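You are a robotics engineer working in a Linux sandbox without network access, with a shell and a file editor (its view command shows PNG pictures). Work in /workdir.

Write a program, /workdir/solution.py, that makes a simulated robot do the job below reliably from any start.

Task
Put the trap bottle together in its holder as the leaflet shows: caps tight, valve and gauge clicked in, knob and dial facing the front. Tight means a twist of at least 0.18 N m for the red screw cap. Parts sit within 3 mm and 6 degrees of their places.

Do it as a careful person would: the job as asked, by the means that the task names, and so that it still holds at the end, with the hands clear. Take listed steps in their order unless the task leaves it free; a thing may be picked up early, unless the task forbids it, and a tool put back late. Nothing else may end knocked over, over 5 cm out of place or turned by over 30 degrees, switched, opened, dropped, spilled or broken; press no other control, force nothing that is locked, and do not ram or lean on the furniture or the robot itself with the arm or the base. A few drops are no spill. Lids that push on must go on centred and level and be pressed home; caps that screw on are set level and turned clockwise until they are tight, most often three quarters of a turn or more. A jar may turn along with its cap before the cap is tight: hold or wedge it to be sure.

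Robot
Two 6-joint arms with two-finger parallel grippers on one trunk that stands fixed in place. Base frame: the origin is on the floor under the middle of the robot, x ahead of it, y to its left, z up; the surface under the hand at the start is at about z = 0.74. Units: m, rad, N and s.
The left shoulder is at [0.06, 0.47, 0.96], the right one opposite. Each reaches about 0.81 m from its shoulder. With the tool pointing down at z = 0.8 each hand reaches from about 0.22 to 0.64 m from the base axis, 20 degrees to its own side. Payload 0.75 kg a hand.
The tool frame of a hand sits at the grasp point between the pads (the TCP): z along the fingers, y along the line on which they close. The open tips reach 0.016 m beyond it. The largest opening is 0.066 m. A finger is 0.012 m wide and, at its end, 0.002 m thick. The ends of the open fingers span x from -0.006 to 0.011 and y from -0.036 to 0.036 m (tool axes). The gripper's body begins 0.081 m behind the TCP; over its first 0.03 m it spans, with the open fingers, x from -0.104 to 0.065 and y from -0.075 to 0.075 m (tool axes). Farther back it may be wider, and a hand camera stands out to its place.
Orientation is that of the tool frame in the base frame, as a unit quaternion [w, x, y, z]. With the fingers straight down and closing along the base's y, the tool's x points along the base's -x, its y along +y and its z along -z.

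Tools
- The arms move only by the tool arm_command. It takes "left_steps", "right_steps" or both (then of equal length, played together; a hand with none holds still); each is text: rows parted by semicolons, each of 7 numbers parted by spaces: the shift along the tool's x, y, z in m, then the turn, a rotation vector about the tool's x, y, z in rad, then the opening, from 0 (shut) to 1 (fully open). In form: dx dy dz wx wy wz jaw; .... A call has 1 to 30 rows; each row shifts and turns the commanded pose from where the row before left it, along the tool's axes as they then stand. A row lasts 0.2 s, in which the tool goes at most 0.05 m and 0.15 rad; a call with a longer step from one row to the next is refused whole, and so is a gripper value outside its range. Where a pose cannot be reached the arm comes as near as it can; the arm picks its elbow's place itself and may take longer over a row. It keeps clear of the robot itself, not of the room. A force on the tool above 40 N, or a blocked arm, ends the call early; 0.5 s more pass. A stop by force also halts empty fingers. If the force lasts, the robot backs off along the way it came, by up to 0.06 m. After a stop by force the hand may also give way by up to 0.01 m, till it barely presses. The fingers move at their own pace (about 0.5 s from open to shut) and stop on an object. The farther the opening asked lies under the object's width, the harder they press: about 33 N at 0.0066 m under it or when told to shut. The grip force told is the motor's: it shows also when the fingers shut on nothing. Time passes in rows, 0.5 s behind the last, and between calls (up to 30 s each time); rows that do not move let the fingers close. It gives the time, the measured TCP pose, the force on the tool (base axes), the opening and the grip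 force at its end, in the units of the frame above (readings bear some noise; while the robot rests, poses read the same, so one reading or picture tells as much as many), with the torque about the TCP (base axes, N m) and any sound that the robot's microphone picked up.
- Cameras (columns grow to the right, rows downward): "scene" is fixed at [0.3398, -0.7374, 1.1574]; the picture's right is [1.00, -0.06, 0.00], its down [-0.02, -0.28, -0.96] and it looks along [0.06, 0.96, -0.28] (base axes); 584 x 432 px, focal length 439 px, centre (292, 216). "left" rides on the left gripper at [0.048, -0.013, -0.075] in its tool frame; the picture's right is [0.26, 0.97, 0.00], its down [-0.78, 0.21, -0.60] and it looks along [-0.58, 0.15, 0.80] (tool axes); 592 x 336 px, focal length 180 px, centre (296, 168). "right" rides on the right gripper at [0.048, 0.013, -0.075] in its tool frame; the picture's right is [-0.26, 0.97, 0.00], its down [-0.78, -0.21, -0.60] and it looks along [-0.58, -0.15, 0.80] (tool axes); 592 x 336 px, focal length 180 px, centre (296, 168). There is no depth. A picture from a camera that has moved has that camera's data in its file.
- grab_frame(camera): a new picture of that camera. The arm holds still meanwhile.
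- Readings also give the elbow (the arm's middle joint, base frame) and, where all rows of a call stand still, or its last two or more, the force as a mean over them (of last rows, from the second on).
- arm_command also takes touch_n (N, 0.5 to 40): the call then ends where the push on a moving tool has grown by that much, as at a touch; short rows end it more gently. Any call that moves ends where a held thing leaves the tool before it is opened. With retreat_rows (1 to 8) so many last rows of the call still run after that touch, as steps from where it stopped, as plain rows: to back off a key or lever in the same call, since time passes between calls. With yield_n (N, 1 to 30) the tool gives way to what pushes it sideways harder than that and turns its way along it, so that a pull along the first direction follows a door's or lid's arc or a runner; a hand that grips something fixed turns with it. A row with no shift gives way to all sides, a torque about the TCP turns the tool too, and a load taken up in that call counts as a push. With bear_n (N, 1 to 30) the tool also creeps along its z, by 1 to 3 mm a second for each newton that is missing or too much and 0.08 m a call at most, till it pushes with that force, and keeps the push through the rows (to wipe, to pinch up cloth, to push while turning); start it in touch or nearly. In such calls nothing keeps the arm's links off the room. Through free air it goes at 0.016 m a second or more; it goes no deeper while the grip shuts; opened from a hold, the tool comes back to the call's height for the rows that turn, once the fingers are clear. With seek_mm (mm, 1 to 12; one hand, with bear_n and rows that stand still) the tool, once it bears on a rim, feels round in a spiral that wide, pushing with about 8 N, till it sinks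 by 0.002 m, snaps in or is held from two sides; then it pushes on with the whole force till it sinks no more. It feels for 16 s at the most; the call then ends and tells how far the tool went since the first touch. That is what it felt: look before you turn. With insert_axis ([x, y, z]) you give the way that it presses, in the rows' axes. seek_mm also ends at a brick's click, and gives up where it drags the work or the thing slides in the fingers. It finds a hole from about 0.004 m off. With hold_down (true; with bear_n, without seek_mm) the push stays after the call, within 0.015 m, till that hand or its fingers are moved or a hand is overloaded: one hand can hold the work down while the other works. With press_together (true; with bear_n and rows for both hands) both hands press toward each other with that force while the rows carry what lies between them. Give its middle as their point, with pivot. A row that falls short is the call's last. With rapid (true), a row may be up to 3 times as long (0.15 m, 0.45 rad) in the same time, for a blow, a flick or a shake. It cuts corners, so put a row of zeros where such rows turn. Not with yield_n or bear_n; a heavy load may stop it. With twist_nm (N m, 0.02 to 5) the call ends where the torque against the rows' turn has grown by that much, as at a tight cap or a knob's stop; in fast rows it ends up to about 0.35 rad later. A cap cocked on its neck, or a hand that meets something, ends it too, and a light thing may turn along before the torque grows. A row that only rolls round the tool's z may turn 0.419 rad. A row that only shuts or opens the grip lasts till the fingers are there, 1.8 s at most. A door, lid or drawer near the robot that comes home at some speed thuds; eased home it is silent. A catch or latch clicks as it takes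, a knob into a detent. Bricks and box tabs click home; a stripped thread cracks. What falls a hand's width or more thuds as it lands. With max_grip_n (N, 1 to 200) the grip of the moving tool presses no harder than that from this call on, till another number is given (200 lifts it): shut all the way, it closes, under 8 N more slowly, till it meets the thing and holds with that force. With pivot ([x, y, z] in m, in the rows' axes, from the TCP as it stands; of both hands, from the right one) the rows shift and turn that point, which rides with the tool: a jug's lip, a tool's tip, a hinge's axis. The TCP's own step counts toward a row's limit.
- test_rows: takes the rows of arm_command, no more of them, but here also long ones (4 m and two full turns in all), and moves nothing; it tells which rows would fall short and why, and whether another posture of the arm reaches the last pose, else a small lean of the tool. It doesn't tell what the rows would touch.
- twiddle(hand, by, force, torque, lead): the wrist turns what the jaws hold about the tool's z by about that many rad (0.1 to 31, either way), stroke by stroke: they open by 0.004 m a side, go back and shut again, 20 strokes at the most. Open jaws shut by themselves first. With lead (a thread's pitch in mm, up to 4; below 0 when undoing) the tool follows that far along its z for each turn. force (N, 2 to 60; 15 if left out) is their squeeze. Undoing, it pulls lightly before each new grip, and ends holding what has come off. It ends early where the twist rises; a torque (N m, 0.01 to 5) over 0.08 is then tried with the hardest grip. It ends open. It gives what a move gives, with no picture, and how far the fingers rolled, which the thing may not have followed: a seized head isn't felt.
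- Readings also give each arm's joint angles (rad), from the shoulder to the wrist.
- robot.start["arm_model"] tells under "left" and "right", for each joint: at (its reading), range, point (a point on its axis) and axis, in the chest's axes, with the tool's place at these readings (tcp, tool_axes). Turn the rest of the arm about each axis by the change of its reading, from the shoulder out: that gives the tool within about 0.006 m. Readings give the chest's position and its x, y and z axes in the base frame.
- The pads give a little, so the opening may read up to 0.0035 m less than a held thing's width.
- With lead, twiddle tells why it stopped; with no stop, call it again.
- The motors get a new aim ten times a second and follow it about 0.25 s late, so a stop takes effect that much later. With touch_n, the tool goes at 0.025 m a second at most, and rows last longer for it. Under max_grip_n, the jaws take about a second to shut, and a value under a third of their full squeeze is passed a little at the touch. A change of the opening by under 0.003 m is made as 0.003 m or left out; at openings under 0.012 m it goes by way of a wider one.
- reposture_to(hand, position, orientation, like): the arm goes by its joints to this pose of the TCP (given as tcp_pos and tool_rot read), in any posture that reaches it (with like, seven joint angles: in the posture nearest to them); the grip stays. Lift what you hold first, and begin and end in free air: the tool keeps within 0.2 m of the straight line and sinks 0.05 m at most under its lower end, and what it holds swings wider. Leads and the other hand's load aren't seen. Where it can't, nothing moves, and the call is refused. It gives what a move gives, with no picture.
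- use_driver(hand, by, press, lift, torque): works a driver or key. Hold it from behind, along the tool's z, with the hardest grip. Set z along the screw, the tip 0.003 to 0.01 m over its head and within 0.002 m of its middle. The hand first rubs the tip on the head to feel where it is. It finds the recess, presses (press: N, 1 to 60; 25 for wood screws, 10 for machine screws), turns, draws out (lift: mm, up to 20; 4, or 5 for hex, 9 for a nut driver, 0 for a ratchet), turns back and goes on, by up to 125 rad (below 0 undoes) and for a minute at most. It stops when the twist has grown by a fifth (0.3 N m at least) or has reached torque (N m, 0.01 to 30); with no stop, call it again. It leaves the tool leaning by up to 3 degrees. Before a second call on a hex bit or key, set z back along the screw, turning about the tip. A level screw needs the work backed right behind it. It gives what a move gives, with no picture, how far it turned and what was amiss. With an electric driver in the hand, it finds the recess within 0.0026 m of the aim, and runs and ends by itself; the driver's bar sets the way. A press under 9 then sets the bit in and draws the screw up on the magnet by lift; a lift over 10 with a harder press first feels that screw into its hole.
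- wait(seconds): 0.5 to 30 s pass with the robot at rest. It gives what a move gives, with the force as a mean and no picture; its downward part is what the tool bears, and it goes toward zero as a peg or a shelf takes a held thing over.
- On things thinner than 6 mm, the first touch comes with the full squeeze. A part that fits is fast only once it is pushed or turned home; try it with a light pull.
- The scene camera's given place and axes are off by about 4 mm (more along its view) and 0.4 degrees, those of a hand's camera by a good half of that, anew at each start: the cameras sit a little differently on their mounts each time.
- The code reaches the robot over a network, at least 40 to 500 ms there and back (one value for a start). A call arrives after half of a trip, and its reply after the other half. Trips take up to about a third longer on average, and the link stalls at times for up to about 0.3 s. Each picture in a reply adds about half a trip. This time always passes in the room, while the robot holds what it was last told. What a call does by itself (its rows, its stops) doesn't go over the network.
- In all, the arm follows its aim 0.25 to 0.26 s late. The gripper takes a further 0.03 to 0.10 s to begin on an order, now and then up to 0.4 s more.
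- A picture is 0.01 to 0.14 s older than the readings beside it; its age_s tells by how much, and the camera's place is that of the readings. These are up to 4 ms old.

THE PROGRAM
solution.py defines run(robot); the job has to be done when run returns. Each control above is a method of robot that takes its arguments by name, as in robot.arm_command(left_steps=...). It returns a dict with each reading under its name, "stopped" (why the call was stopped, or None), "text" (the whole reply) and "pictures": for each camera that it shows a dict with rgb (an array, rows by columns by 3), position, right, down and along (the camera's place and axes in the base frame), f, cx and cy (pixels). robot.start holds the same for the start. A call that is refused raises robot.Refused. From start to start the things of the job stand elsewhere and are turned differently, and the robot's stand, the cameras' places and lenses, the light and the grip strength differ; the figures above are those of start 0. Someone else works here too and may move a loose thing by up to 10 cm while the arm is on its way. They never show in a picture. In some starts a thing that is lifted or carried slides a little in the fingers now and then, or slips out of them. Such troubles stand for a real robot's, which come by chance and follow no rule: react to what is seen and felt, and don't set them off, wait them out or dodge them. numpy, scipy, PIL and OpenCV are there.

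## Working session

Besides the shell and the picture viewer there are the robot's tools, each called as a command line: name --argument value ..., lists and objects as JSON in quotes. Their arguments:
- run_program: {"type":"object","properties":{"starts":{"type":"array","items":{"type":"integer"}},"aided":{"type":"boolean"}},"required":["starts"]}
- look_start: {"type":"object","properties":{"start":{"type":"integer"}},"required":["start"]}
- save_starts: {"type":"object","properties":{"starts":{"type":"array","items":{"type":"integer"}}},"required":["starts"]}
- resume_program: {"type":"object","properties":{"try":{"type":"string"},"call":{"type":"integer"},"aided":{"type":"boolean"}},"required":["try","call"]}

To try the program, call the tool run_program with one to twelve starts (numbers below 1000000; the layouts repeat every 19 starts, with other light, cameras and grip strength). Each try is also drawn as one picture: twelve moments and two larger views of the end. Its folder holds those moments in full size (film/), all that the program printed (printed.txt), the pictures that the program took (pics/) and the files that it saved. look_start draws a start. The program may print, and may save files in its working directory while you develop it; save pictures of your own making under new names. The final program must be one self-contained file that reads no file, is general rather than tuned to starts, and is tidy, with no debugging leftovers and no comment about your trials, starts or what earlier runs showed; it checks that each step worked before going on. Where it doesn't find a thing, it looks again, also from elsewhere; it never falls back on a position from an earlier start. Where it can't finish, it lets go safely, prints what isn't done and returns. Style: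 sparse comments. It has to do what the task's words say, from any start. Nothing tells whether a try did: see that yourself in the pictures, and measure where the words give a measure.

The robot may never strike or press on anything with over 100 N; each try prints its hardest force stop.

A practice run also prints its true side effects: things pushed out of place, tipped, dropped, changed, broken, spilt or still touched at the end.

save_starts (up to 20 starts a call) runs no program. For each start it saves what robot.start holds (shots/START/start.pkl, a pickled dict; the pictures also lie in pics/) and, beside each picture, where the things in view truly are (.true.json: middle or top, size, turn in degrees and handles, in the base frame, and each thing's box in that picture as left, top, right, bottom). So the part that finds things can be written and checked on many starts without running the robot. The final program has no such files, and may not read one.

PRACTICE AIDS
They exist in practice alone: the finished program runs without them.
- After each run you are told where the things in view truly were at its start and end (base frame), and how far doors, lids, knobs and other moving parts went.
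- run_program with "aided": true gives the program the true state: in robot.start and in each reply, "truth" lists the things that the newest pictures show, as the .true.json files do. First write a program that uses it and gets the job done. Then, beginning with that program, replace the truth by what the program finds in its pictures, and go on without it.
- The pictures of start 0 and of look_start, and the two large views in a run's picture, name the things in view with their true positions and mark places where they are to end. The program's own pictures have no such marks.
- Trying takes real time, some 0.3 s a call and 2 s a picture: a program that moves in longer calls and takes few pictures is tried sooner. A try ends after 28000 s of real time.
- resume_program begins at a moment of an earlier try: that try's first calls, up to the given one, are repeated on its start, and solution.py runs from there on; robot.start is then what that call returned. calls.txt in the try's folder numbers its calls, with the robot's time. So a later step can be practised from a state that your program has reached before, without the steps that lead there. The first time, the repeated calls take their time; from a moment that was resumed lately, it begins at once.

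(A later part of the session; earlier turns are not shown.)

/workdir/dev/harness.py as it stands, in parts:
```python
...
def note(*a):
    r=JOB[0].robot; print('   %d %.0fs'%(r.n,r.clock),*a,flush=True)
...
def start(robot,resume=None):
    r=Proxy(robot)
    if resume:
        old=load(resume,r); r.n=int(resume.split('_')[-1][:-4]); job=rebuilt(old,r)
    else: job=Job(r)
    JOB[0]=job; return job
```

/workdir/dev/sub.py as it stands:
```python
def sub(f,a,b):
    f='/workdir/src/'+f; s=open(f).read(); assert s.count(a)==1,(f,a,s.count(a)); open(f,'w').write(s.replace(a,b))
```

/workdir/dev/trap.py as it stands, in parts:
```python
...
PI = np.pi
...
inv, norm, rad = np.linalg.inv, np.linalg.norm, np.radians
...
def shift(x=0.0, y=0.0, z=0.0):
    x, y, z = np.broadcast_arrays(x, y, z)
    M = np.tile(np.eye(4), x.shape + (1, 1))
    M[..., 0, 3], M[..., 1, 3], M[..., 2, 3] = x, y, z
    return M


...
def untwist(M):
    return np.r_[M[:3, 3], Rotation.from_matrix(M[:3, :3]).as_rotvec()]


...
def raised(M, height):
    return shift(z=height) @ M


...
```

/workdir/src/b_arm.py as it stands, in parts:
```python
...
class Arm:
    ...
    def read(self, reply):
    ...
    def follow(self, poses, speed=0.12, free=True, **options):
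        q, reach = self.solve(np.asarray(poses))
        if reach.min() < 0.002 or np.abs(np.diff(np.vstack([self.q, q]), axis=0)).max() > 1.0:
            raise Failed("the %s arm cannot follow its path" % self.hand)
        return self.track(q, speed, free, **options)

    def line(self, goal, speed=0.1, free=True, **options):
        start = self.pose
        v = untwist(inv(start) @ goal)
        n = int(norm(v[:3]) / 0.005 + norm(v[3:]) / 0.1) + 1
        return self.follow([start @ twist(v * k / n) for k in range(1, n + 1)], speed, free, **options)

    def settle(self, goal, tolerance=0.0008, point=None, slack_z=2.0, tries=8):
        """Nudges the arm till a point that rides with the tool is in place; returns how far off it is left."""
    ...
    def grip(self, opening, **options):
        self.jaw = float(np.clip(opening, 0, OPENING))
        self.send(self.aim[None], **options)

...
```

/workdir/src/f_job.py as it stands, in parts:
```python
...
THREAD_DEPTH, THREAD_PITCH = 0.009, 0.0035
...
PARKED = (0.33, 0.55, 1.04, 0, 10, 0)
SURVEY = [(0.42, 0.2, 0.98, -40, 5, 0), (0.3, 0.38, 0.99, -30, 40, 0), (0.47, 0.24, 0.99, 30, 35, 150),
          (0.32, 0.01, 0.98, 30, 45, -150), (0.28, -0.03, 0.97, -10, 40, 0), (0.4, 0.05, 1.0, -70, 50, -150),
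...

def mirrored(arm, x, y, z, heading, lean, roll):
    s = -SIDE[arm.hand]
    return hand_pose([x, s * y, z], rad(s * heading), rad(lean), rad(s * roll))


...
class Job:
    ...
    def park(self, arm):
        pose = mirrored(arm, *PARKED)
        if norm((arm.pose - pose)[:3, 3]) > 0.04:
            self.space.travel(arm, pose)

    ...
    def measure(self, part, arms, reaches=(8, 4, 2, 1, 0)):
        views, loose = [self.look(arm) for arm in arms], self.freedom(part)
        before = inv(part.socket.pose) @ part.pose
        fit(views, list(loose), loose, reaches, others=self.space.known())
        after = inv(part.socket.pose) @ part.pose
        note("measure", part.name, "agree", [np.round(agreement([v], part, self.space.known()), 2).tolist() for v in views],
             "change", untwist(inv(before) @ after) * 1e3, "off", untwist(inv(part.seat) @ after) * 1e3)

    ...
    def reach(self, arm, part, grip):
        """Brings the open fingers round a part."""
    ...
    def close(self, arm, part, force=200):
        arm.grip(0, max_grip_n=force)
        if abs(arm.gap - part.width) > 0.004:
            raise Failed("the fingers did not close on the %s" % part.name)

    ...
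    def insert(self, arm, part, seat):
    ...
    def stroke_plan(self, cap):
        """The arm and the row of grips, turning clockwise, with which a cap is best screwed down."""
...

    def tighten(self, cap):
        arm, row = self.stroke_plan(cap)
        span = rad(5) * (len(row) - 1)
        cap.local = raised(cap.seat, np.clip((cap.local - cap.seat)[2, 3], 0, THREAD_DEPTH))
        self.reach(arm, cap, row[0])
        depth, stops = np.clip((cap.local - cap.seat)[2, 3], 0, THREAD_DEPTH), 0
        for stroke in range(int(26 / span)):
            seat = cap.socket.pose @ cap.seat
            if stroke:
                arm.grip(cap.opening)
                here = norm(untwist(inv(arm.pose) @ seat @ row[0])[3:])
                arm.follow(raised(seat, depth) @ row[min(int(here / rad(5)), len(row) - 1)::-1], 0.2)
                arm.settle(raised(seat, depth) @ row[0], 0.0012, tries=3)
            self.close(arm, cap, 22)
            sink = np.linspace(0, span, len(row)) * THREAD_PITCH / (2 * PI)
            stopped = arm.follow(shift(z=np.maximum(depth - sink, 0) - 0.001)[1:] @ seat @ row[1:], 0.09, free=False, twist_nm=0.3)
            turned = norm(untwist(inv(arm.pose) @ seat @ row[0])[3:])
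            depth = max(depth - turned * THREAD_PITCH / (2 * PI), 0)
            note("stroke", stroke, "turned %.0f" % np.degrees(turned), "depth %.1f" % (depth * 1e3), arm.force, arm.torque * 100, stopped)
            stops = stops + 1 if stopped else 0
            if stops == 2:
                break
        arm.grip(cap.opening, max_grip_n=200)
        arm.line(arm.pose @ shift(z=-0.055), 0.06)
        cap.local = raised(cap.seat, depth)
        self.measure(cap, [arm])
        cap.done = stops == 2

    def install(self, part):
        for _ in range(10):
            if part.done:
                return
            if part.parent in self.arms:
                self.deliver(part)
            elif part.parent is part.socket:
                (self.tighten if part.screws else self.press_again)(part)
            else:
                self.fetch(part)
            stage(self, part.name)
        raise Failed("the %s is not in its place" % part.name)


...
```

```bash
cd /workdir; cat src/e_plan.py; cat dev/harness.py dev/build.py dev/sub.py dev/dry.py dev/show.py
```

```text
# ---------------------------------------------------------------- free space

FOREARM = Body(Round(0.04, -0.03, FORE + 0.03))
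PLATFORM = box(-0.3, 0.19, -1.0, 1.0, 0.6, 0.84)
UNEXPLORED = [PLATFORM, box(0.2, 0.7, -1.0, 1.0, 0.6, 0.925), box(0.69, 1.0, -1.0, 1.0, 0.6, 1.01)]
FAR = 0.04
BACK_OFF = shift(z=-0.09)


def room_around(holder):
    """The bench, the leaflets at its back and the neighbours' things at either side."""
    x, y = holder[:2, 3]
    return [PLATFORM, box(0.0, 1.0, -1.0, 1.0, 0.6, TABLE - 0.004),
            Block((TABLE, x + 0.185, 1.0, -1.0, 1.0), (1.02, x + 0.24, 1.0, -1.0, 1.0)),
            box(0.2, 1.0, -1.0, y - 0.36, 0.6, TABLE + 0.015), box(x + 0.01, 1.0, -1.0, y - 0.34, 0.6, TABLE + 0.08),
            box(0.2, 1.0, y + 0.48, 1.0, 0.6, TABLE + 0.12)]


def combinations(*values):
    return [v.ravel() for v in np.meshgrid(*values)]


def apart(a, A, b, B):
    """The gap between two placed bodies, as far as it is small."""
    M = inv(A) @ B
    if norm(apply(M, b.middle) - a.middle) > a.radius + b.radius + FAR:
        return FAR
    gap = FAR
    for body, points in ((a, apply(M, b.skin)), (b, apply(inv(M), a.skin))):
        gap = body.distance(points[norm(points - body.middle, axis=1) < body.radius + FAR]).min(initial=gap)
    return gap


class Space:
    """Knows what stands where, and finds ways through it."""

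    def __init__(self, arms, things):
        self.arms, self.things = arms, things
        self.room = UNEXPLORED
        self.random = np.random.default_rng(0)

    def known(self):
        return [t for t in self.things if all(x.local is not None for x in t.lineage()[:-1])]

    def family(self, root):
        return [t for t in self.things if root in t.lineage()]

    def bodies(self, *without):
        return [(t.body, t.pose) for t in self.known() if not set(without) & set(t.lineage())]

    def limbs(self, arm, q, gap):
        return [(hand_body(arm.hand, round(gap * 1000)), arm.tool_at(q)), (FOREARM, arm.shoulder @ links(q)[2])]

    def obstacles(self, arm):
        return self.bodies(arm) + [limb for a in self.arms if a is not arm for limb in self.limbs(a, a.q, a.gap)]

    def load(self, arm):
        return [(t.body, inv(arm.pose) @ t.pose) for t in self.family(arm)]

    def gap(self, moving, obstacles):
        points = np.vstack([apply(M, body.skin) for body, M in moving])
        return min([FAR] + [shape.distance(points).min() for shape in self.room]
                   + [apart(*a, *b) for a in moving for b in obstacles])

    def clearance(self, arm, q, opening, obstacles, load=()):
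        return self.gap(self.limbs(arm, q, opening) + [(body, arm.tool_at(q) @ M) for body, M in load], obstacles)

    def passable(self, arm, path, opening, obstacles, load, wanted):
        """Whether a path of joint angles keeps its distance, which may be less near its ends."""
        tips = forward(path)[:, :3, 3]
        need = np.minimum(*[self.clearance(arm, path[k], opening, obstacles, load) - 0.003
                            + 10 * wanted * norm(tips - tips[k], axis=1) for k in (0, -1)])
        return all(self.clearance(arm, path[k], opening, obstacles, load) >= min(need[k], wanted)
                   for k in self.random.permutation(len(path)))

    def travel(self, arm, goal, speed=0.2):
        """Moves through free air to a pose, by the joints."""
        obstacles, load, start = self.obstacles(arm), self.load(arm), arm.pose
        plain = [[], [raised(goal, 0.05)], [raised(start, 0.05)], [raised(start, 0.05), raised(goal, 0.05)]]
        for k in range(120):
            vias = plain[k] if k < len(plain) else [
                shift(*self.random.uniform([-0.1, -0.08, 0.01], [0.03, 0.08, 0.16]) * min(k / 20 + 0.4, 1.5)) @ M
                for M in (start, goal)]
            stops = [arm.q] + [np.clip(arm.solve(M)[0], Q_LOW, Q_HIGH) for M in vias] + [arm.solve(goal)[0]]
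            path = np.vstack([arm.q] + [np.linspace(a, b, int(np.abs(b - a).max() / 0.05) + 2)[1:]
                                        for a, b in zip(stops, stops[1:])])
            if self.passable(arm, path, max(arm.jaw, arm.gap), obstacles, load, 0.026 - k / 8000):
                return arm.track(path[1:], speed)
        raise Failed("no free way for the %s arm" % arm.hand)

    def upright_way(self, arm, part, grip, start, end):
        """Joint angles that carry a part from one pose to another, upright and as low as may be."""
        t = np.linspace(0, 1, 41)
        obstacles, turned = self.bodies(part), yaw_of(end @ inv(start))
        rest = untwist(inv(turn(2, turned) @ start) @ end)[3:]
        for lift, bulge, yaw in itertools.product((0, 0.04, 0.1), (0, 0.06, -0.06), (turned, turned - 2 * PI * np.sign(turned))):
            poses = turn(2, yaw * t) @ start @ [twist(np.r_[0, 0, 0, rest * s]) for s in t]
            way = (end - start)[:3, 3]
            poses[:, :3, 3] = start[:3, 3] + np.outer(t, way) + np.outer(np.sin(PI * t), [bulge, 0, 0])
            poses[:, 2, 3] = start[2, 3] + lift + way[2] * ramp(norm(way[:2]) * (1 - t), 0.19, 0.15)
            path, reach = arm.solve(np.concatenate([np.linspace(start, poses[0], 5)[:-1], poses,
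                                                    np.linspace(poses[-1], end, 5)[1:]]) @ grip)
            if (reach.min() > 0.008 and (path > Q_LOW).all() and (path < Q_HIGH).all() and np.abs(np.diff(path, axis=0)).max() < 0.5
                    and self.passable(arm, path, part.width, obstacles, [(part.body, inv(grip))], 0.012)):
                return path
        return None

    def vantage(self, arm, points, distances, elevation, across=None, busy=()):
        """A free pose from which an arm's camera sees points well, if possible at right angles to other lines of sight."""
        middle, eye = points.mean(0), arm.eye()
        d, heading, lean, roll = combinations(distances, rad(range(0, 360, 15)), rad([5, 20, 35, 50, 65]), rad([-90, -45, 0, 45, 90, 150, -150]))
        poses = hand_pose(middle, heading, lean, roll) @ shift(*-apply(eye, np.outer(d, [0, -0.39, 0.92])).T)
        eyes = (poses @ eye)[:, :3, 3]
        rays = (eyes - middle) / d[:, None]
        margin = arm.margin(poses)
        cost = 10 * d + 2 * np.abs(np.arcsin(rays[:, 2]) - elevation) - 0.5 * margin + 0.1 * np.abs(roll)
        for other in across if across is not None else ():
            line = (other - middle)[:2]
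            cost += 2 * (rays[:, :2] @ line / norm(line) / (norm(rays[:, :2], axis=1) + 1e-6)) ** 2
        obstacles, best = self.obstacles(arm) + list(busy), (np.inf, None)
        sights = self.obstacles(arm)
        for k in np.flatnonzero(margin > 0.1)[cost[margin > 0.1].argsort()][:400]:
            if cost[k] > best[0]:
                break
            total = cost[k] + 4 * (1 - in_sight(points, eyes[k], sights).mean())
            if total < best[0] and self.clearance(arm, arm.solve(poses[k])[0], OPENING, obstacles) > 0.028:
                best = total, poses[k]
        return best[1]

    def spots(self, part):
        """Free places on the bench where a part can be stood to take a new grip."""
        obstacles = self.bodies(part)
        free = [(x, y) for x, y in zip(*combinations(np.arange(0.34, 0.6, 0.04), np.arange(-0.24, 0.4, 0.04)))
                if np.hypot(x - part.pose[0, 3], y - part.pose[1, 3]) < part.roam
                and self.gap([(part.body, standing(x, y, z=TABLE + 0.02))], obstacles) > 0.02
                and min(apart(part.body, standing(x, y), *b) for b in obstacles) > 0.025]
        return [standing(x, y, yaw) for x, y in free for yaw in rad(range(0, 360, 20))]

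    def choose(self, part, goals, spots=()):
        """The first move of the best way to bring a part to one of its goals: arm, grip, pose and whether that is a goal."""
        held = part.parent in self.arms
        arms = [part.parent] if held else []
        grips, liking = part.grips
        if held:
            grips, liking = np.concatenate([inv(part.local)[None], grips]), np.r_[0, liking]
        states = np.array([part.pose, *goals, *spots])
        heights = np.r_[0 if held else part.lift, [part.hover + 0.015] * len(goals), [part.lift] * len(spots)]
        tools = states[:, None] @ grips
        margin = np.hstack([np.min([arm.margin(M) for M in (tools, shift(z=heights)[:, None] @ tools, tools @ BACK_OFF)], 0)
                            for arm in self.arms])
        cost = np.where(margin > 0.02, 1.5 * (1 - margin) ** 2 + np.tile(liking, 2), np.inf)
        cost[1:] += 2 * norm(states[1:, :2, 3] - states[0, :2, 3], axis=1)[:, None]
        if held:
            cost[0] = np.inf
            cost[0, self.arms.index(part.parent) * len(grips)] = 0
        obstacles, checked = self.bodies(part), {(0, g) for g in range(cost.shape[1]) if held}
        for _ in range(300):
            value = np.r_[np.inf, np.zeros(len(goals)), np.full(len(spots), np.inf)]
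            for _ in range(4):
                onward = cost + value[:, None]
                total = cost + onward[1:].min(0) + 2
                value = np.minimum(value, total.min(1))
            if not np.isfinite(value[0]):
                return None
            moves, state = [], 0
            while not moves or state > len(goals):
                g = total[state].argmin()
                moves.append((state, g, onward[1:, g].argmin() + 1))
                state = moves[-1][2]
            for a, g, b in moves:
                arm, grip = self.arms[g // len(grips)], grips[g % len(grips)]
                for s in {a, b}:
                    if (s, g) not in checked:
                        checked.add((s, g))
                        M = states[s] @ grip
                        gaps = [self.clearance(arm, arm.solve(M @ shift(z=-z))[0], part.opening, obstacles) for z in (0, 0.03, 0.09)]
                        cost[s, g] += np.inf if min(gaps) < 0.002 else 100 * max(0.004 - min(gaps), 0)
                if part.weight and np.isfinite(cost[[a, b], g]).all() and self.upright_way(
                        arm, part, grip, raised(states[a], heights[a]), raised(states[b], heights[b])) is None:
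                    cost[b, g] = np.inf
            if all(np.isfinite(cost[[a, b], g]).all() for a, g, b in moves):
                a, g, b = moves[0]
                return self.arms[g // len(grips)], grips[g % len(grips)], states[b], b <= len(goals)
        return None
import sys,os,pickle,time,io,traceback; sys.path.insert(0,'/workdir/dev')
import numpy as np, cv2, trap
from trap import *
np.set_printoptions(precision=1,suppress=True,linewidth=200)
BODIES={k:v for k,v in vars(trap).items() if isinstance(v,Body)}
class P(pickle.Pickler):
    def persistent_id(s,o):
        if isinstance(o,Proxy) or type(o).__name__ in('Robot','R'): return 'robot'
        if isinstance(o,Body):
            for k,v in BODIES.items():
                if v is o: return k
class U(pickle.Unpickler):
    def persistent_load(s,k): return s.robot if k=='robot' else BODIES[k]
def dumps(o): b=io.BytesIO(); P(b).dump(o); return b.getvalue()
def loads(b,robot=None): u=U(io.BytesIO(b)); u.robot=robot; return u.load()
def load(path,robot=None): return loads(open(path,'rb').read(),robot)
class Proxy:
    def __init__(s,r): s.r=r; s.n=0; s.start=r.start; s.Refused=r.Refused; s.truth=None; s.clock=0; s.t0=time.time()
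    def __getattr__(s,k):
        f=getattr(s.r,k)
        def call(**a):
            s.n+=1; x=f(**a); s.clock=x.get('clock',s.clock)
            if x.get('truth'): s.truth=x['truth']
            extra=[l for l in x.get('text','').split('\n') if l.startswith('heard')]
            if extra or x.get('stopped'): print('      [%d %.0fs]'%(s.n,s.clock),x.get('stopped') or '',*extra)
            return x
        return call
_vi=View.__init__
def vinit(s,arm,picture,arms): _vi(s,arm,picture,arms); s.picture=picture; s.truth=getattr(arm.robot,'truth',None); s.n=getattr(arm.robot,'n',0)
View.__init__=vinit
View.__getstate__=lambda s:{k:v for k,v in s.__dict__.items() if k not in('light','image','grain','masks')}
def revive(v):
    d=dict(v.__dict__); q=v.arm.q; _vi(v,v.arm,v.picture,list(v.hands)); v.arm.q=q; v.__dict__.update(d); return v
NAMES={'stand':'tube stand','block':'fitting','cap':'screw cap','bottle':'three','long':'long dip','short':'short out','valve':'vent valve','gauge':'vacuum gauge'}
def true_of(thing,T):
    key=[v for k,v in NAMES.items() if k in thing.name]
    c=[t for t in T or [] if key and key[0] in t['name']]
    if not c: return None
    if thing.local is None or any(getattr(x,'local',1) is None for x in thing.lineage()[:-1]): return c[0]
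    return min(c,key=lambda t:norm(np.array(t['centre'])-thing.pose[:3,3]))
def middle(thing):
    return apply(thing.pose,thing.body.middle)
def versus(thing,T):
    t=true_of(thing,T)
    if t is None: return '%s: -'%thing.name
    if thing.local is None: return '%s true %s'%(thing.name,t['centre'])
    return '%s: d%s yaw %.0f/%.0f tilt %.1f/%s'%(thing.name,(middle(thing)-t['centre'])*1e3,np.degrees(wrap(yaw_of(thing.pose)+PI/2)),t.get('yaw',0),np.degrees(lean_of(thing.pose)),t.get('tilt'))
def overlay(v,things,scale=1,crop=None,others=None):
    im=cv2.resize(v.picture['rgb'],None,fx=scale,fy=scale,interpolation=cv2.INTER_CUBIC)
    for t in things:
        _,px,n,l,g=v.outline(t,others or things)
        for p,gl in zip(px*scale,g):
            x,y=int(p[0]),int(p[1]); r=max(scale//3,1); im[y:y+r,x:x+r]=(255,0,255) if gl else (0,255,0)
    if crop is not None:
        c=v.project(np.array(crop[0])); h=crop[1]*scale; im=cv2.getRectSubPix(im,(2*h,2*h),(float(np.clip(c[0],0,592))*scale,float(np.clip(c[1],0,336))*scale))
    return im
JOB=[None]; VIEWS=[]; COUNT=[0]
def note(*a):
    r=JOB[0].robot; print('   %d %.0fs'%(r.n,r.clock),*a,flush=True)
def stage(job,name):
    r=job.robot; open('stage_%d.pkl'%r.n,'wb').write(dumps(job)); print('== stage %d after %s, clock %.0f, real %.0f'%(r.n,name,r.clock,time.time()-r.t0),flush=True)
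trap.note=note; trap.stage=stage
_look=Job.look
def look(s,arm):
    v=_look(s,arm); VIEWS.append(v); v.before=dumps(([t.local for t in s.space.things],)); return v
Job.look=look
def logged(name):
    f=getattr(Job,name)
    def g(s,*a,**k):
        VIEWS.clear()
        try: return f(s,*a,**k)
        finally:
            if VIEWS:
                part=[x for x in a if isinstance(x,Thing)]
                open('%s_%d.pkl'%(name,s.robot.n),'wb').write(dumps((s,list(VIEWS),part)))
                T=[t for v in VIEWS for t in v.truth or []]
                if T:
                    things=s.space.things[1:] if not part else part+([part[0].socket] if name=='measure' and part[0].socket is not s.holder else [])
                    print('         truth',' | '.join(versus(t,T) for t in things))
            VIEWS.clear()
    setattr(Job,name,g)
for n in ('survey','confirm','measure','search'):
    if hasattr(Job,n): logged(n)
def rebuilt(old,r):
    """a fresh Job (present specs) with the old one's state"""
    class R: start=pickle.load(open('/workdir/shots/0/start.pkl','rb'))
    job=Job(R()); job.robot=r; m=dict(zip(old.arms+old.space.things,job.arms+job.space.things))
    for a in old.arms: m[a].__dict__.update(a.__dict__)
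    for t in old.space.things:
        m[t].local=t.local; m[t].parent=m.get(t.parent)
        for k in ('done','clicked'):
            if k in t.__dict__: setattr(m[t],k,t.__dict__[k])
    job.space.room=room_around(job.holder.pose); return job
def start(robot,resume=None):
    r=Proxy(robot)
    if resume:
        old=load(resume,r); r.n=int(resume.split('_')[-1][:-4]); job=rebuilt(old,r)
    else: job=Job(r)
    JOB[0]=job; return job
import glob
src=''.join(open(f).read() for f in sorted(glob.glob('/workdir/src/[a-z]_*.py')))
open('/workdir/dev/trap.py','w').write(src+'\n\ndef note(*a): print("   ",*a)\ndef stage(job,name): pass\n')
def sub(f,a,b):
    f='/workdir/src/'+f; s=open(f).read(); assert s.count(a)==1,(f,a,s.count(a)); open(f,'w').write(s.replace(a,b))
import sys,json,glob,pickle,time; sys.path.insert(0,'/workdir/dev')
import numpy as np, trap
from trap import *
np.set_printoptions(precision=1,suppress=True,linewidth=170)
def truth_pose(t):
    y=rad(t.get('yaw',90)-90); n=t['name']; c=np.array(t['centre'])
    off={'three-neck bottle':.0135}.get(n,0)
    return standing(c[0]-off*np.cos(y),c[1]-off*np.sin(y),y)
def layout(s):
    T={}
    for f in glob.glob(f'/workdir/shots/{s}/pics/*.true.json'):
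        d=json.load(open(f)); d=d if isinstance(d,list) else d.get('things',d)
        for t in d: T[t['name']+str(t['centre'])]=t
    try:
        for e in pickle.load(open(f'/workdir/runs/022_start{s}/survey.pkl','rb'))['L']:
            for t in e['truth']: T[t['name']+str(t['centre'])]=t
    except FileNotFoundError: pass
    g=lambda k:[truth_pose(t) for t in T.values() if k in t['name']]
    h={0:(.482,.09),1:(.482,.09),2:(.532,-.009),4:(.532,.19),10:(.482,-.06)}.get(s,(.482,.04))
    return dict(holder=standing(*h,PI),bottle=g('three-neck'),stand=g('tube stand'),block=g('fitting'),caps=g('screw cap'))
class R:
    class Refused(Exception): pass
    def __init__(s,n): s.start=pickle.load(open(f'/workdir/shots/{n}/start.pkl','rb'))
def track(self,path,speed=0,free=True,**o): self.q=np.array(path[-1]); self.reply=dict(text='snap'); return 'twist' if 'twist_nm' in o else None
Arm.track=track
def grip(self,o,**k): self.jaw=self.gap=o
Arm.grip=grip; Arm.press=lambda *a,**k:None
Job.confirm=Job.measure=lambda *a,**k:None
def close(self,arm,part,force=0): arm.jaw=0; arm.gap=part.width
Job.close=close
_v=Space.vantage
def vantage(self,arm,points,*a,**k):
    t=time.time(); M=_v(self,arm,points,*a,**k)
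    if M is None: LOG.append('NO-VANTAGE')
    else:
        e=(M@arm.eye())[:3,3]; r=e-points.mean(0); o=a[2][0]-points.mean(0)
        LOG.append('w(%.0f,el%.0f,az%.0f,v%.1f,%.1fs)'%(norm(r)*100,np.degrees(np.arcsin(r[2]/norm(r))),np.degrees(wrap(np.arctan2(r[1],r[0])-np.arctan2(o[1],o[0]))),in_sight(points,e,self.obstacles(arm)).mean(),time.time()-t))
    return M
Space.vantage=vantage
LOG=[]
def note(*a):
    if a[0]=='decide': LOG.append(' '.join(map(str,a[2:])))
trap.note=note
_s=Job.stroke_plan
def sp(self,cap):
    arm,row=_s(self,cap); LOG.append('strokes %s %d'%(arm.hand,5*len(row)-5)); return arm,row
Job.stroke_plan=sp
def setup(s):
    L=layout(s); rng=np.random.default_rng(s); job=Job(R(s)); hx,hy=L['holder'][:2,3]
    job.holder.local=L['holder']; stand,block,c1,c2,b=job.loose
    b.local=L['bottle'][0]; block.local=L['block'][0]
    stand.local=L['stand'][0] if L['stand'] else standing(hx+rng.uniform(-.02,.09),hy+rng.uniform(.17,.25),PI+rng.uniform(-.5,.5))
    caps=L['caps']+[standing(hx-.1,hy+.22)]; caps=sorted(caps[:2],key=lambda M:-M[1,3]); c1.local,c2.local=caps
    job.space.room=room_around(job.holder.pose)
    for a in job.arms: a.q=a.solve(mirrored(a,*PARKED))[0]
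    return job
if __name__=='__main__':
  for s in map(int,sys.argv[1:]):
    job=setup(s); print('== layout',s)
    for p in job.parts:
        LOG.clear(); t=time.time()
        try: job.install(p)
        except Failed as e:
            LOG.append('FAILED '+str(e)); p.parent=p.socket; p.local=p.seat
            for a in job.arms: a.q=a.solve(mirrored(a,*PARKED))[0]
        print('  %-10s %.1fs'%(p.name,time.time()-t),' | '.join(LOG),flush=True)
from harness import *
from mont import mont
# show.py run scale half file...
run,scale,half=sys.argv[1],int(sys.argv[2]),int(sys.argv[3]); ims=[]; L=[]
for n in sys.argv[4:]:
    job,views,part=load(f'/workdir/runs/{run}/{n}.pkl')
    for v in views:
        revive(v); K=job.space.known(); c=middle(part[0]) if part and part[0].local is not None else None
        crop=(c,half) if half and c is not None else None
        ims+=[overlay(v,K,scale,crop)]; L.append(n+' '+v.arm.hand)
        if os.environ.get('RAW'): ims+=[overlay(v,[],scale,crop)]; L.append('')
mont(ims,int(os.environ.get('COLS',2)),'/workdir/v/a.png',L)
```

```bash
cd /workdir; head -120 runs/024_start0/printed.txt | cut -c1-260; ls runs/024_start0/*.pkl | head -50
```

```text
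   42 0s decide bottle right lean 12 [420. -80. 740.]
   45 98s confirm bottle like 0.34 moved [-0.2  0.3  0.   0.  -0.  -6.1]
         truth bottle: d[-0.6  1.7  0. ] yaw 141/141 tilt 0.0/0
   47 100s confirm bottle like 0.27 moved [-0.   0.4 -0.   0.  -0.  -2.6]
         truth bottle: d[-0.9  1.9  0. ] yaw 141/141 tilt 0.0/0
== stage 50 after bottle, clock 105, real 15
   50 105s decide bottle right lean 12 [420. -80. 740.]
== stage 55 after bottle, clock 117, real 35
   55 117s decide bottle left lean 33 goal
   59 127s confirm bottle like 0.21 moved [-0.7 -0.8  0.   0.  -0.  16.5]
         truth bottle: d[-0.6  1.   0. ] yaw -69/-69 tilt 0.0/0
   61 129s confirm bottle like 0.22 moved [-0.3 -0.3  0.   0.  -0.   5.6]
         truth bottle: d[-0.4  1.3  0. ] yaw -69/-69 tilt 0.0/0
== stage 70 after bottle, clock 139, real 64
   70 139s decide bottle left lean 32 goal
   78 152s measure bottle agree [[0.32, 633.8], [0.47, 494.56]] change [  0.9   0.3  -0.1   4.2  -7.1 -12.6] off [  1.    0.3  37.    4.5 -12.  -12.5]
         truth bottle: d[-1.4  1.8  0.4] yaw -91/-91 tilt 0.7/0
   87 161s lower bottle settled 0.2 to 17.0 [ 0.3 -0.  17.8] [ 0.4  0.1 -3.2]
   88 162s lower bottle settled 0.2 to 4.0 [ 1.1 -0.4  5. ] [ 0.8 -0.1 -2.7]
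   92 166s lower bottle settled 1.1 to -2.0 [ 1.1 -0.1  0.5] [-0.7  1.8  0.6]
   97 169s measure bottle agree [[0.31, 765.8], [0.37, 504.45]] change [-1.1 -0.2 -0.2  3.2 -0.4  6.4] off [-1.1 -0.2 -0.2  3.2 -0.4 11. ]
         truth bottle: d[-2.1  0.9  0.1] yaw -89/-90 tilt 0.2/0
== stage 97 after bottle, clock 169, real 124
   97 169s decide long tube left lean 35 goal
   101 179s confirm long tube like 0.52 moved [ 0.3 -0.3  0.   5.4  3.  -2. ]
         truth long tube: d[-1.8  2.6  0.2] yaw -95/-95 tilt 0.2/0
   103 181s confirm long tube like 0.53 moved [-0.2 -0.1  0.   2.   0.8 -0.2]
         truth long tube: d[-1.6  2.6  0.2] yaw -95/-95 tilt 0.4/0
== stage 109 after long tube, clock 190, real 152
   109 190s decide long tube left lean 35 goal
   115 199s measure long tube agree [[0.56, 269.03], [0.54, 139.86]] change [  1.3   0.5   0.4 -16.5  -8.6   9.9] off [  0.8   1.1 124.4 -21.1  -6.8   8.1]
         truth long tube: d[-0.   2.   0.6] yaw -89/-90 tilt 1.3/1 | bottle: d[-1.4  0.8  0.2] yaw -90/-90 tilt 0.0/0
   121 203s measure long tube agree [[0.53, 269.17], [0.57, 139.79]] change [  0.8   0.8   0.8   6.2   1.8 -17. ] off [ -0.7   2.  127.1  13.5   8.8 -18.4]
         truth long tube: d[-0.4  1.3  0.6] yaw -90/-90 tilt 0.9/1 | bottle: d[-0.3  1.1 -0.5] yaw -89/-90 tilt 0.0/0
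   131 212s lower long tube settled 0.3 to 106.0 [ -1.    0.9 105. ] [0.2 0.3 1.5]
   132 216s lower long tube settled 0.3 to 8.5 [-1.1  0.4  7.5] [-0.7 -0.4  2. ]
   133 218s lower long tube settled 0.5 to 2.5 [ 0.5 -1.2  5.6] [-1.1  0.1  5.5]
   134 219s press 6 sunk 0.2 [ 0.6 -0.9  5.4] [ 1.4 -0.8  9.6]
   135 220s press 11 sunk 0.5 [ 0.4 -0.8  5.1] [ 1.9 -0.7 12.4]
   136 221s press 16 sunk 1.2 [-0.2 -0.8  4.4] [ 3.2 -1.5 15.8]
   137 222s press 20 sunk 4.8 [-1.  -0.4  0.8] [ 5.  -3.9 18.2]
   142 226s measure long tube agree [[0.57, 198.97], [0.43, 152.24]] change [ 0.2 -1.1 -1.2 20.1 12.6  0. ] off [ 0.2 -1.1  1.  20.1 12.7  1.2]
         truth long tube: d[-0.6  1.6  0.1] yaw -89/-89 tilt 1.4/1 | bottle: d[-0.9 -0.4 -0.9] yaw -89/-90 tilt 0.0/0
== stage 142 after long tube, clock 226, real 210
   142 226s decide short tube left lean 35 goal
   146 234s confirm short tube like 0.59 moved [ 0.   0.3 -0.   0.5 -0.9 -1.1]
         truth short tube: d[-0.9  2.6  0.3] yaw -95/-95 tilt 0.1/0
   148 235s confirm short tube like 0.67 moved [-0.1  0.4 -0.1  5.2 -1.3  2.1]
         truth short tube: d[-0.8  2.2  0.2] yaw -95/-95 tilt 0.3/0
== stage 155 after short tube, clock 244, real 236
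   155 244s decide short tube left lean 35 goal
   161 257s measure short tube agree [[0.54, 209.47], [0.51, 129.11]] change [ 0.9  1.4 -0.9  9.4  2.6  3. ] off [ 0.   2.1 40.1 15.   3.9  3.1]
         truth short tube: d[-0.7  1.4  0.7] yaw -89/-89 tilt 0.9/0 | bottle: d[-0.8  1.8 -0.5] yaw -89/-90 tilt 0.0/0
   171 266s lower short tube settled 0.9 to 20.0 [ 1.8  0.4 21.3] [0.6 0.1 1. ]
   172 268s lower short tube settled 0.9 to 8.5 [ 2.4 -0.2  9.8] [ 0.7 -0.3  1.8]
   174 270s lower short tube settled 0.4 to 2.5 [ 0.7 -1.5  5.6] [-2.5  2.2  3.6]
   175 271s press 6 sunk -0.0 [ 0.5 -1.2  5.6] [ 2.  -0.7  8. ]
   176 272s press 11 sunk 1.3 [-0.1 -0.8  4.3] [ 0.5 -1.6 11. ]
   177 273s press 16 sunk 5.1 [-0.3 -0.5  0.5] [-1.1  1.1 17.4]
   182 277s measure short tube agree [[0.64, 202.69], [0.58, 155.97]] change [-0.7 -0.2 -2.6  4.8 -2.4  0. ] off [-0.7 -0.2 -0.4  4.8 -2.4  2.6]
         truth short tube: d[-0.7  1.4 -0.3] yaw -89/-89 tilt 0.3/0 | bottle: d[-1.8  1.4  0.1] yaw -89/-89 tilt 0.0/0
== stage 182 after short tube, clock 277, real 305
   182 277s decide left cap left lean 30 goal
   187 293s confirm left cap like 0.71 moved [-0.  -0.5 -0.  -0.   0.   0. ]
         truth left cap: d[-1.9  1.6  0.7] yaw 90/-49 tilt 0.0/0
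   189 294s confirm left cap like 0.71 moved [ 0.1 -0.2  0.  -0.   0.  -0. ]
         truth left cap: d[-1.7  1.4  0.7] yaw 90/-49 tilt 0.0/0
== stage 195 after left cap, clock 301, real 339
   195 301s decide left cap left lean 30 goal
   202 316s measure left cap agree [[0.63, 293.83], [0.61, 136.86]] change [  1.9  -0.5   0.8  -6.6  16.5 -13.1] off [   1.5    1.2   60.3  -14.8   10.6 1030.2]
         truth left cap: d[-0.7  2.1  0.6] yaw -29/-168 tilt 1.0/0 | bottle: d[-0.9  1.4 -0.4] yaw -88/-89 tilt 0.0/0
   205 317s measure left cap agree [[0.65, 293.73], [0.58, 141.01]] change [ 0.6 -0.  -0.1  1.5  0.7 -5.4] off [   0.8    1.2   59.8    3.7   -0.4 1039.8]
         truth left cap: d[-0.8  1.7 -0.1] yaw -29/-168 tilt 0.2/1 | bottle: d[-0.6  1.8 -0.5] yaw -88/-89 tilt 0.1/0
   207 321s lower left cap settled 0.3 to 24.0 [-0.8 -0.1 23.9] [ 0.4 -0.7  1.8]
   208 322s lower left cap settled 0.3 to 13.0 [-0.4 -0.5 13. ] [ 1.  -0.8  1.3]
   209 323s lower left cap settled 0.6 to 7.0 [-0.3 -0.2  8.8] [0.2 1.1 5.1]
   214 326s measure left cap agree [[0.68, 228.12], [0.65, 179.84]] change [ 0.1  0.3 -0.3  2.5 12.4 -0. ] off [  -0.2    0.3    8.7   -4.2   12.6 1041.4]
         truth left cap: d[-0.8  1.8  0.1] yaw -29/-168 tilt 0.7/0 | bottle: d[-1.   1.2 -0.3] yaw -89/-89 tilt 0.1/0
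== stage 214 after left cap, clock 326, real 384
   218 337s confirm left cap like 0.45 moved [ 0.4  0.3  0.6  9.6  4.1 10.8]
         truth left cap: d[-1.2  1.8  0.7] yaw -88/-168 tilt 0.6/0
   220 338s confirm left cap like 0.41 moved [ 0.1 -0.2 -0.2 -6.4 -8.4 -4.5]
         truth left cap: d[-1.3  1.9  0.5] yaw -89/-168 tilt 0.4/0
   225 348s stroke 0 turned 90 depth 7.9 [-4.   1.6  2. ] [3. 6. 6.] None
   230 360s stroke 1 turned 90 depth 7.0 [-5.7  3.2  4.3] [-16.  -5.   8.] None
   234 371s stroke 2 turned 89 depth 6.2 [-4.4  2.5  2.4] [-11.   1.   8.] None
   238 383s stroke 3 turned 89 depth 5.3 [-5.8  2.8  3.9] [-9.  0.  8.] None
   242 394s stroke 4 turned 89 depth 4.4 [-6.   1.6  3.3] [ -1. -21.  10.] None
   246 405s stroke 5 turned 89 depth 3.5 [-5.2  3.   3.7] [-15.  -3.  10.] None
   251 417s stroke 6 turned 89 depth 2.7 [-4.3  2.1  3.3] [-15.  13.   9.] None
   255 428s stroke 7 turned 89 depth 1.8 [-4.5  2.9  4.4] [-10.  -1.   5.] None
   259 439s stroke 8 turned 89 depth 0.9 [-4.3  2.1  3.2] [-16. -27.   7.] None
   263 451s stroke 9 turned 89 depth 0.1 [-4.   2.1  2.1] [  0. -25.  15.] None
   270 465s stroke 10 turned 89 depth 0.0 [-4.4  7.2  4. ] [ 0. 13. -2.] None
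   274 476s stroke 11 turned 89 depth 0.0 [-4.1  1.2  2.6] [ 5.  8. 35.] None
   278 487s stroke 12 turned 90 depth 0.0 [-5.3 -0.8  6. ] [20. -6.  4.] None
   282 498s stroke 13 turned 90 depth 0.0 [-5.7 -0.3  4.2] [ 2. -5. 11.] None
   286 510s stroke 14 turned 91 depth 0.0 [-4.6 -2.6  5.2] [7. 5. 8.] None
   290 522s stroke 15 turned 90 depth 0.0 [-6.7 -0.5  4.3] [3. 2. 6.] None
   293 526s measure left cap agree [[0.63, 248.18]] change [  0.2  -0.3   0.  -14.8  -3.6  -0. ] off [  0.2  -0.3   0.  -14.8  -3.6  -0. ]
         truth left cap: d[-1.1  1.9  0.8] yaw -90/2 tilt 0.8/0 | bottle: d[-1.1  1.3  0.1] yaw -90/-90 tilt 0.1/0
== stage 293 after left cap, clock 526, real 732
   296 531s confirm left cap like 0.43 moved [ 0.4  0.2 -0.3 -1.6 -0.4 17.3]
         truth left cap: d[-1.3  1.5  0.5] yaw -89/2 tilt 0.1/0
   298 533s confirm left cap like 0.39 moved [  0.6  -0.    0.5 -13.  -13.3   3.8]
         truth left cap: d[-1.7  1.4  1. ] yaw -89/2 tilt 1.2/0
   303 543s stroke 0 turned 89 depth 0.0 [-4.8  1.7  2.3] [ -8. -13.  38.] None
   308 555s stroke 1 turned 90 depth 0.0 [-6.4 -0.5  4.4] [3. 1. 2.] None
   312 566s stroke 2 turned 90 depth 0.0 [-5.7 -1.   4.6] [9. 5. 6.] None
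   316 578s stroke 3 turned 89 depth 0.0 [-4.2  0.2  1.4] [-13. -19.  37.] None
   320 589s stroke 4 turned 89 depth 0.0 [-4.1  0.2  1.2] [-10. -31.  41.] None
   324 600s stroke 5 turned 89 depth 0.0 [-4.4  1.9  1.5] [ -8. -15.  22.] None
   328 612s stroke 6 turned 89 depth 0.0 [-4.5 -1.4  2.4] [-4. -8. 43.] None
   332 624s stroke 7 turned 89 depth 0.0 [-3.6 -1.7  2.4] [-11.  -7.  34.] None
   336 635s stroke 8 turned 89 depth 0.0 [-6.2  5.3  3.7] [ -5. -12.  31.] None
   342 648s stroke 9 turned 88 depth 0.0 [-5.7  5.7  3.4] [-3. -7. 30.] None
   347 660s stroke 10 turned 89 depth 0.0 [-3.5  1.5  1.1] [ 4.  3. 36.] None
   351 670s stroke 11 turned 88 depth 0.0 [-7.2  4.9  2.6] [-1. -8. 31.] None
      [355 682s] stopped in row 19 (left hand): the held thing left the tool; the commanded pose is now the measured one
   355 682s stroke 12 turned 88 depth 0.0 [ 2.5 -0.2 -0.8] [2. 5. 3.] stopped in row 19 (left hand): the held thing left the tool; the commanded pose is now the measured one
runs/024_start0/confirm_101.pkl
runs/024_start0/confirm_103.pkl
runs/024_start0/confirm_146.pkl
runs/024_start0/confirm_148.pkl
runs/024_start0/confirm_187.pkl
runs/024_start0/confirm_189.pkl
runs/024_start0/confirm_218.pkl
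runs/024_start0/confirm_220.pkl
runs/024_start0/confirm_296.pkl
runs/024_start0/confirm_298.pkl
runs/024_start0/confirm_374.pkl
runs/024_start0/confirm_376.pkl
runs/024_start0/confirm_45.pkl
runs/024_start0/confirm_452.pkl
runs/024_start0/confirm_454.pkl
runs/024_start0/confirm_47.pkl
runs/024_start0/confirm_528.pkl
runs/024_start0/confirm_530.pkl
runs/024_start0/confirm_59.pkl
runs/024_start0/confirm_603.pkl
runs/024_start0/confirm_605.pkl
runs/024_start0/confirm_61.pkl
runs/024_start0/confirm_683.pkl
runs/024_start0/confirm_685.pkl
runs/024_start0/confirm_769.pkl
runs/024_start0/confirm_771.pkl
runs/024_start0/measure_115.pkl
runs/024_start0/measure_121.pkl
runs/024_start0/measure_142.pkl
runs/024_start0/measure_161.pkl
runs/024_start0/measure_182.pkl
runs/024_start0/measure_202.pkl
runs/024_start0/measure_205.pkl
runs/024_start0/measure_214.pkl
runs/024_start0/measure_293.pkl
runs/024_start0/measure_371.pkl
runs/024_start0/measure_449.pkl
runs/024_start0/measure_525.pkl
runs/024_start0/measure_600.pkl
runs/024_start0/measure_680.pkl
runs/024_start0/measure_766.pkl
runs/024_start0/measure_78.pkl
runs/024_start0/measure_842.pkl
runs/024_start0/measure_97.pkl
runs/024_start0/stage_109.pkl
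runs/024_start0/stage_142.pkl
runs/024_start0/stage_155.pkl
runs/024_start0/stage_182.pkl
runs/024_start0/stage_195.pkl
runs/024_start0/stage_214.pkl
```

```bash
cd /workdir; sed -n 205,260p runs/024_start0/calls.txt | cut -c1-200; ls runs
```

```text
205 317.6 s grab_frame
206 319.5 s arm_command
207 320.8 s arm_command
208 321.9 s arm_command
209 322.9 s arm_command
210 323.9 s arm_command
211 324.7 s arm_command
212 326.5 s arm_command
213 326.6 s grab_frame
214 326.8 s grab_frame
215 332.0 s arm_command
216 332.8 s arm_command
217 336.7 s arm_command
218 336.8 s grab_frame
219 338.5 s arm_command
220 338.6 s grab_frame
221 339.6 s arm_command
222 341.2 s arm_command
223 342.0 s arm_command
224 343.4 s arm_command
225 348.2 s arm_command
226 350.0 s arm_command
227 353.7 s arm_command
228 354.5 s arm_command
229 355.9 s arm_command
230 360.3 s arm_command
231 362.0 s arm_command
232 365.6 s arm_command
233 367.0 s arm_command
234 371.4 s arm_command
235 373.3 s arm_command
236 376.9 s arm_command
237 378.3 s arm_command
238 382.7 s arm_command
239 384.6 s arm_command
240 388.2 s arm_command
241 389.4 s arm_command
242 393.9 s arm_command
243 395.3 s arm_command
244 398.9 s arm_command
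245 400.3 s arm_command
246 404.7 s arm_command
247 406.6 s arm_command
248 410.4 s arm_command
249 411.2 s arm_command
250 412.7 s arm_command
251 417.1 s arm_command
252 418.9 s arm_command
253 422.5 s arm_command
254 423.9 s arm_command
255 428.3 s arm_command
256 430.0 s arm_command
257 433.6 s arm_command
258 435.0 s arm_command
259 439.4 s arm_command
260 441.3 s arm_command
002_start5
003_start5
004_start5
005_start5
006_start5
007_start23
007_start5
008_start5
009_start5
010_start5
011_start5
012_start5
013_start5
014_start5
015_start5
016_start5
017_start5
018_start5
019_start5
020_start5
021_start5
022_start0
022_start1
022_start2
022_start3
022_start4
022_start5
023_start0
024_start0
```

```bash
cd /workdir; ls runs/024_start0 | grep -v pkl; tail -15 runs/024_start0/printed.txt | cut -c1-300; grep -l "twist\|N m" runs/0[01]*/printed.txt | head; grep -n "stroke\|torque" runs/0{17,18,19,20,21}_start5/printed.txt | head -80 | cut -c1-220
```

```text
calls.txt
film
film.png
pics
printed.txt
solution.py
   839 1878s stroke 15 turned 91 depth 0.0 [-6.6  1.5 -0.6] [-6. -1.  3.] None
   842 1880s measure left cap agree [[0.68, 245.51]] change [-0.2 -0.7 -0.1 -9.3 17.5 -0. ] off [-0.2 -0.7 -0.1 -9.3 17.5 -0. ]
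         truth left cap: d[-0.5  2.   0.9] yaw -91/-6 tilt 1.0/0 | bottle: d[-1.4  1.2  0.4] yaw -91/-92 tilt 0.1/0
== stage 842 after left cap, clock 1880, real 3251
Traceback (most recent call last):
  File "solution.py", line 5, in run
    for p in job.parts: job.install(p)
                        ~~~~~~~~~~~^^^
  File "/workdir/dev/trap.py", line 1357, in install
    raise Failed("the %s is not in its place" % part.name)
trap.Failed: the left cap is not in its place
runs/020_start5/printed.txt:59:left_ft_torque: [0.01, 0.01, -0.03]
runs/020_start5/printed.txt:75:left_ft_torque: [-0.01, 0.04, -0.04]
```

```bash
cd /workdir; cat > /tmp/e.py <<'EOF'
import sys; sys.path.insert(0,'/workdir/dev')
from sub import sub
s=open('/workdir/src/f_job.py').read()
a=s.index('    def tighten(self, cap):'); b=s.index('    def install(self, part):')
new='''    def tighten(self, cap):
        arm, row = self.stroke_plan(cap)
        span = rad(5) * (len(row) - 1)
        cap.local = raised(cap.seat, np.clip((cap.local - cap.seat)[2, 3], 0, THREAD_DEPTH))
        self.reach(arm, cap, row[0])
        depth, firm = np.clip((cap.local - cap.seat)[2, 3], 0, THREAD_DEPTH), 0
        for stroke in range(int((2 * PI * depth / THREAD_PITCH + 4) / span) + 2):
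            seat = cap.socket.pose @ cap.seat
            if stroke:
                arm.grip(cap.opening)
                here = norm(untwist(inv(arm.pose) @ seat @ row[0])[3:])
                arm.follow(raised(seat, depth) @ row[min(int(here / rad(5)), len(row) - 1)::-1], 0.2)
                arm.settle(raised(seat, depth) @ row[0], 0.0012, tries=3)
            self.close(arm, cap, 22)
            sink = np.linspace(0, span, len(row)) * THREAD_PITCH / (2 * PI)
            stopped = arm.follow(shift(z=np.maximum(depth - sink, 0) - 0.001)[1:] @ seat @ row[1:],
                                 0.125 if depth > 0.0015 else 0.07, free=False, twist_nm=0.2)
            turned = norm(untwist(inv(arm.pose) @ seat @ row[0])[3:])
            depth = max(depth - turned * THREAD_PITCH / (2 * PI), 0)
            note("stroke", stroke, "turned %.0f" % np.degrees(turned), "depth %.1f" % (depth * 1e3), arm.force, arm.torque * 100, stopped)
            firm += bool(stopped) or arm.torque[2] > 0.28
            if firm == 3:
                break
        arm.grip(cap.opening, max_grip_n=200)
        arm.line(arm.pose @ shift(z=-0.055), 0.06)
        cap.local = raised(cap.seat, depth)
        self.measure(cap, [arm])
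        cap.done = (cap.local - cap.seat)[2, 3] < 0.002

'''
open('/workdir/src/f_job.py','w').write(s[:a]+new+s[b:])
sub('f_job.py','for _ in range(10):\n            if part.done','for _ in range(6):\n            if part.done')
a=open('/workdir/src/f_job.py').read()
i=a.index('SURVEY = ['); j=a.index('\n\n\ndef mirrored')
a=a[:i]+'''SURVEY = [(0.3, 0.38, 0.99, -30, 40, 0), (0.42, 0.2, 0.98, -40, 5, 0), (0.32, 0.01, 0.98, 30, 45, -150),
          (0.47, 0.24, 0.99, 30, 35, 150), (0.4, 0.08, 0.98, -50, 15, 0), (0.28, -0.03, 0.97, -10, 40, 0),
          (0.47, 0.02, 0.98, -90, 40, -150), (0.4, 0.05, 1.0, -70, 50, -150), (0.57, 0.22, 0.99, -100, 50, 150)]'''+a[j:]
open('/workdir/src/f_job.py','w').write(a)
EOF
python /tmp/e.py && python dev/build.py && cat > solution.py <<'EOF'
import sys; sys.path.insert(0,'/workdir/dev')
from harness import *
def run(robot):
    job=start(robot,'/workdir/runs/024_start0/stage_214.pkl')
    for p in job.parts: job.install(p)
    for a in job.arms: job.park(a)
EOF
```

```text
(no output)
```

resume_program --try "024_start0" --call 214 --aided true

```text
start 0: the program crashed; ended at 901 s after 322 calls; force stops 0; side effects: none; picture: runs/025_start0/film.png
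truly, at the start (base frame, m): three-neck bottle middle [0.486, -0.144, 0.81], turned 141.0 degrees; long dip tube middle [0.581, 0.229, 0.833], turned -95.0 degrees; short outlet tube middle [0.577, 0.177, 0.876], turned -95.0 degrees; red screw cap middle [0.328, 0.199, 0.749], turned -49.0 degrees; red screw cap middle [0.393, 0.218, 0.749], turned -49.0 degrees; vent valve middle [0.305, -0.025, 0.782], turned -97.0 degrees; vacuum gauge middle [0.305, -0.091, 0.789], turned -97.0 degrees; fitting block middle [0.309, -0.061, 0.753], turned -97.0 degrees; yellow vial middle [0.46, 0.815, 0.774], turned -90.0 degrees; blue vial middle [0.512, 0.815, 0.774], turned -90.0 degrees; orange lead middle [0.359, -0.302, 0.743]; orange plug middle [0.451, -0.279, 0.746], turned 90.0 degrees; tap block middle [0.538, 0.75, 0.749], turned -90.0 degrees; cartridge block middle [0.538, 0.685, 0.749], turned -90.0 degrees; vial block middle [0.538, 0.815, 0.749], turned -90.0 degrees; red vial middle [0.564, 0.815, 0.774], turned -90.0 degrees
truly, at the end (base frame, m): three-neck bottle middle [0.47, 0.09, 0.816], turned -92.0 degrees; long dip tube middle [0.484, 0.127, 0.847], turned -92.0 degrees; short outlet tube middle [0.482, 0.053, 0.89], turned -92.0 degrees; red screw cap middle [0.482, 0.053, 0.883], turned 19.0 degrees; red screw cap middle [0.484, 0.127, 0.883], turned -9.0 degrees; vent valve middle [0.475, 0.089, 0.88], turned -85.0 degrees; vacuum gauge middle [0.305, -0.091, 0.789], turned -97.0 degrees; fitting block middle [0.309, -0.061, 0.753], turned -97.0 degrees; tube stand middle [0.579, 0.203, 0.806], turned -95.0 degrees; leaflet middle [0.771, -0.013, 0.873], turned -79.0 degrees; orange plug middle [0.451, -0.279, 0.746], turned 90.0 degrees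; orange lead middle [0.359, -0.302, 0.743]
t lean 32 goal
   493 840s confirm valve like 0.46 moved [  0.2   1.    0.2 -91.8  35.9 -79.2]
         truth valve: d[-0.6  2.4  0.4] yaw -82/-85 tilt 8.5/10
   495 842s confirm valve like 0.44 moved [  0.2   0.8  -0.7 -24.2  13.  -16.8]
         truth valve: d[-0.8  1.4 -0.5] yaw -83/-85 tilt 10.1/10
   505 858s press 6 sunk 4.4 [-0.4 -0.4  6.4] [ 4.3 -2.9  8.9]
   506 860s press 11 sunk 4.5 [-0.7 -1.2  6.2] [-2.8  2.2 14.9]
   507 861s press 16 sunk 4.6 [-0.7 -1.1  6.1] [-1.5 -0.3 18.3]
   508 862s press 20 sunk 4.9 [-0.8 -1.2  5.8] [-0.9 -1.6 22.4]
   509 863s press 24 sunk 5.4 [-0.8 -1.3  5.3] [ 0.8 -2.1 24.3]
   510 864s press 28 sunk 6.4 [-1.1 -1.6  4.3] [ 0.4 -2.5 27.7]
   511 866s press 32 sunk 7.1 [-1.5 -1.8  3.6] [-2.7 -1.1 30.4]
   516 870s measure valve agree [[0.54, 229.3], [0.52, 286.03]] change [  0.3   0.2   1.5 -30.1  42.1 -44.7] off [  0.2   0.2   4.5 -33.   40.   92.9]
         truth valve: d[-1.7  2.2 -0.1] yaw -86/-87 tilt 2.9/3 | bottle: d[-1.3  1.9  0.3] yaw -92/-92 tilt 0.1/0
== stage 516 after valve, clock 870, real 1267
   516 870s decide valve left lean 33 goal
   520 877s confirm valve like 0.46 moved [ 0.1  0.2 -0.2  4.6 -4.   8.8]
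         truth valve: d[-1.7  2.  -0.3] yaw -86/-87 tilt 2.6/3
   522 879s confirm valve like 0.43 moved [ -0.2  -0.7   0.2 -13.8   6.7  29.7]
         truth valve: d[-1.6  2.3 -0.2] yaw -84/-87 tilt 3.4/3
   528 893s press 6 sunk 0.2 [ 1.4 -1.4  4.1] [ 0.  -0.1  6.7]
   529 894s press 11 sunk 0.3 [ 1.6 -1.6  3.9] [ 2.2 -1.8 14.3]
   530 896s press 16 sunk 0.5 [ 1.2 -1.6  3.8] [-0.6  0.8 17.6]
      [531 897s]  heard: snap
   531 897s press 20 sunk 4.3 [ 0.8 -1.1 -0.1] [ 2.  -1.9 16.5]
   536 901s measure valve agree [[0.58, 309.41], [0.59, 364.31]] change [-0.5 -0.1 -2.4 -8.6 -1.7 10.9] off [ -0.4  -0.1   0.6  -8.5  -2.3 142.5]
         truth valve: d[-1.4  1.7 -0.3] yaw -83/-85 tilt 0.5/0 | bottle: d[-2.5  2.   0.7] yaw -91/-92 tilt 0.1/0
== stage 536 after valve, clock 901, real 1358
Traceback (most recent call last):
  File "solution.py", line 5, in run
    for p in job.parts: job.install(p)
                        ~~~~~~~~~~~^^^
  File "/workdir/dev/trap.py", line 1358, in install
    raise Failed("the %s is not in its place" % part.name)
trap.Failed: the valve is not in its place
```

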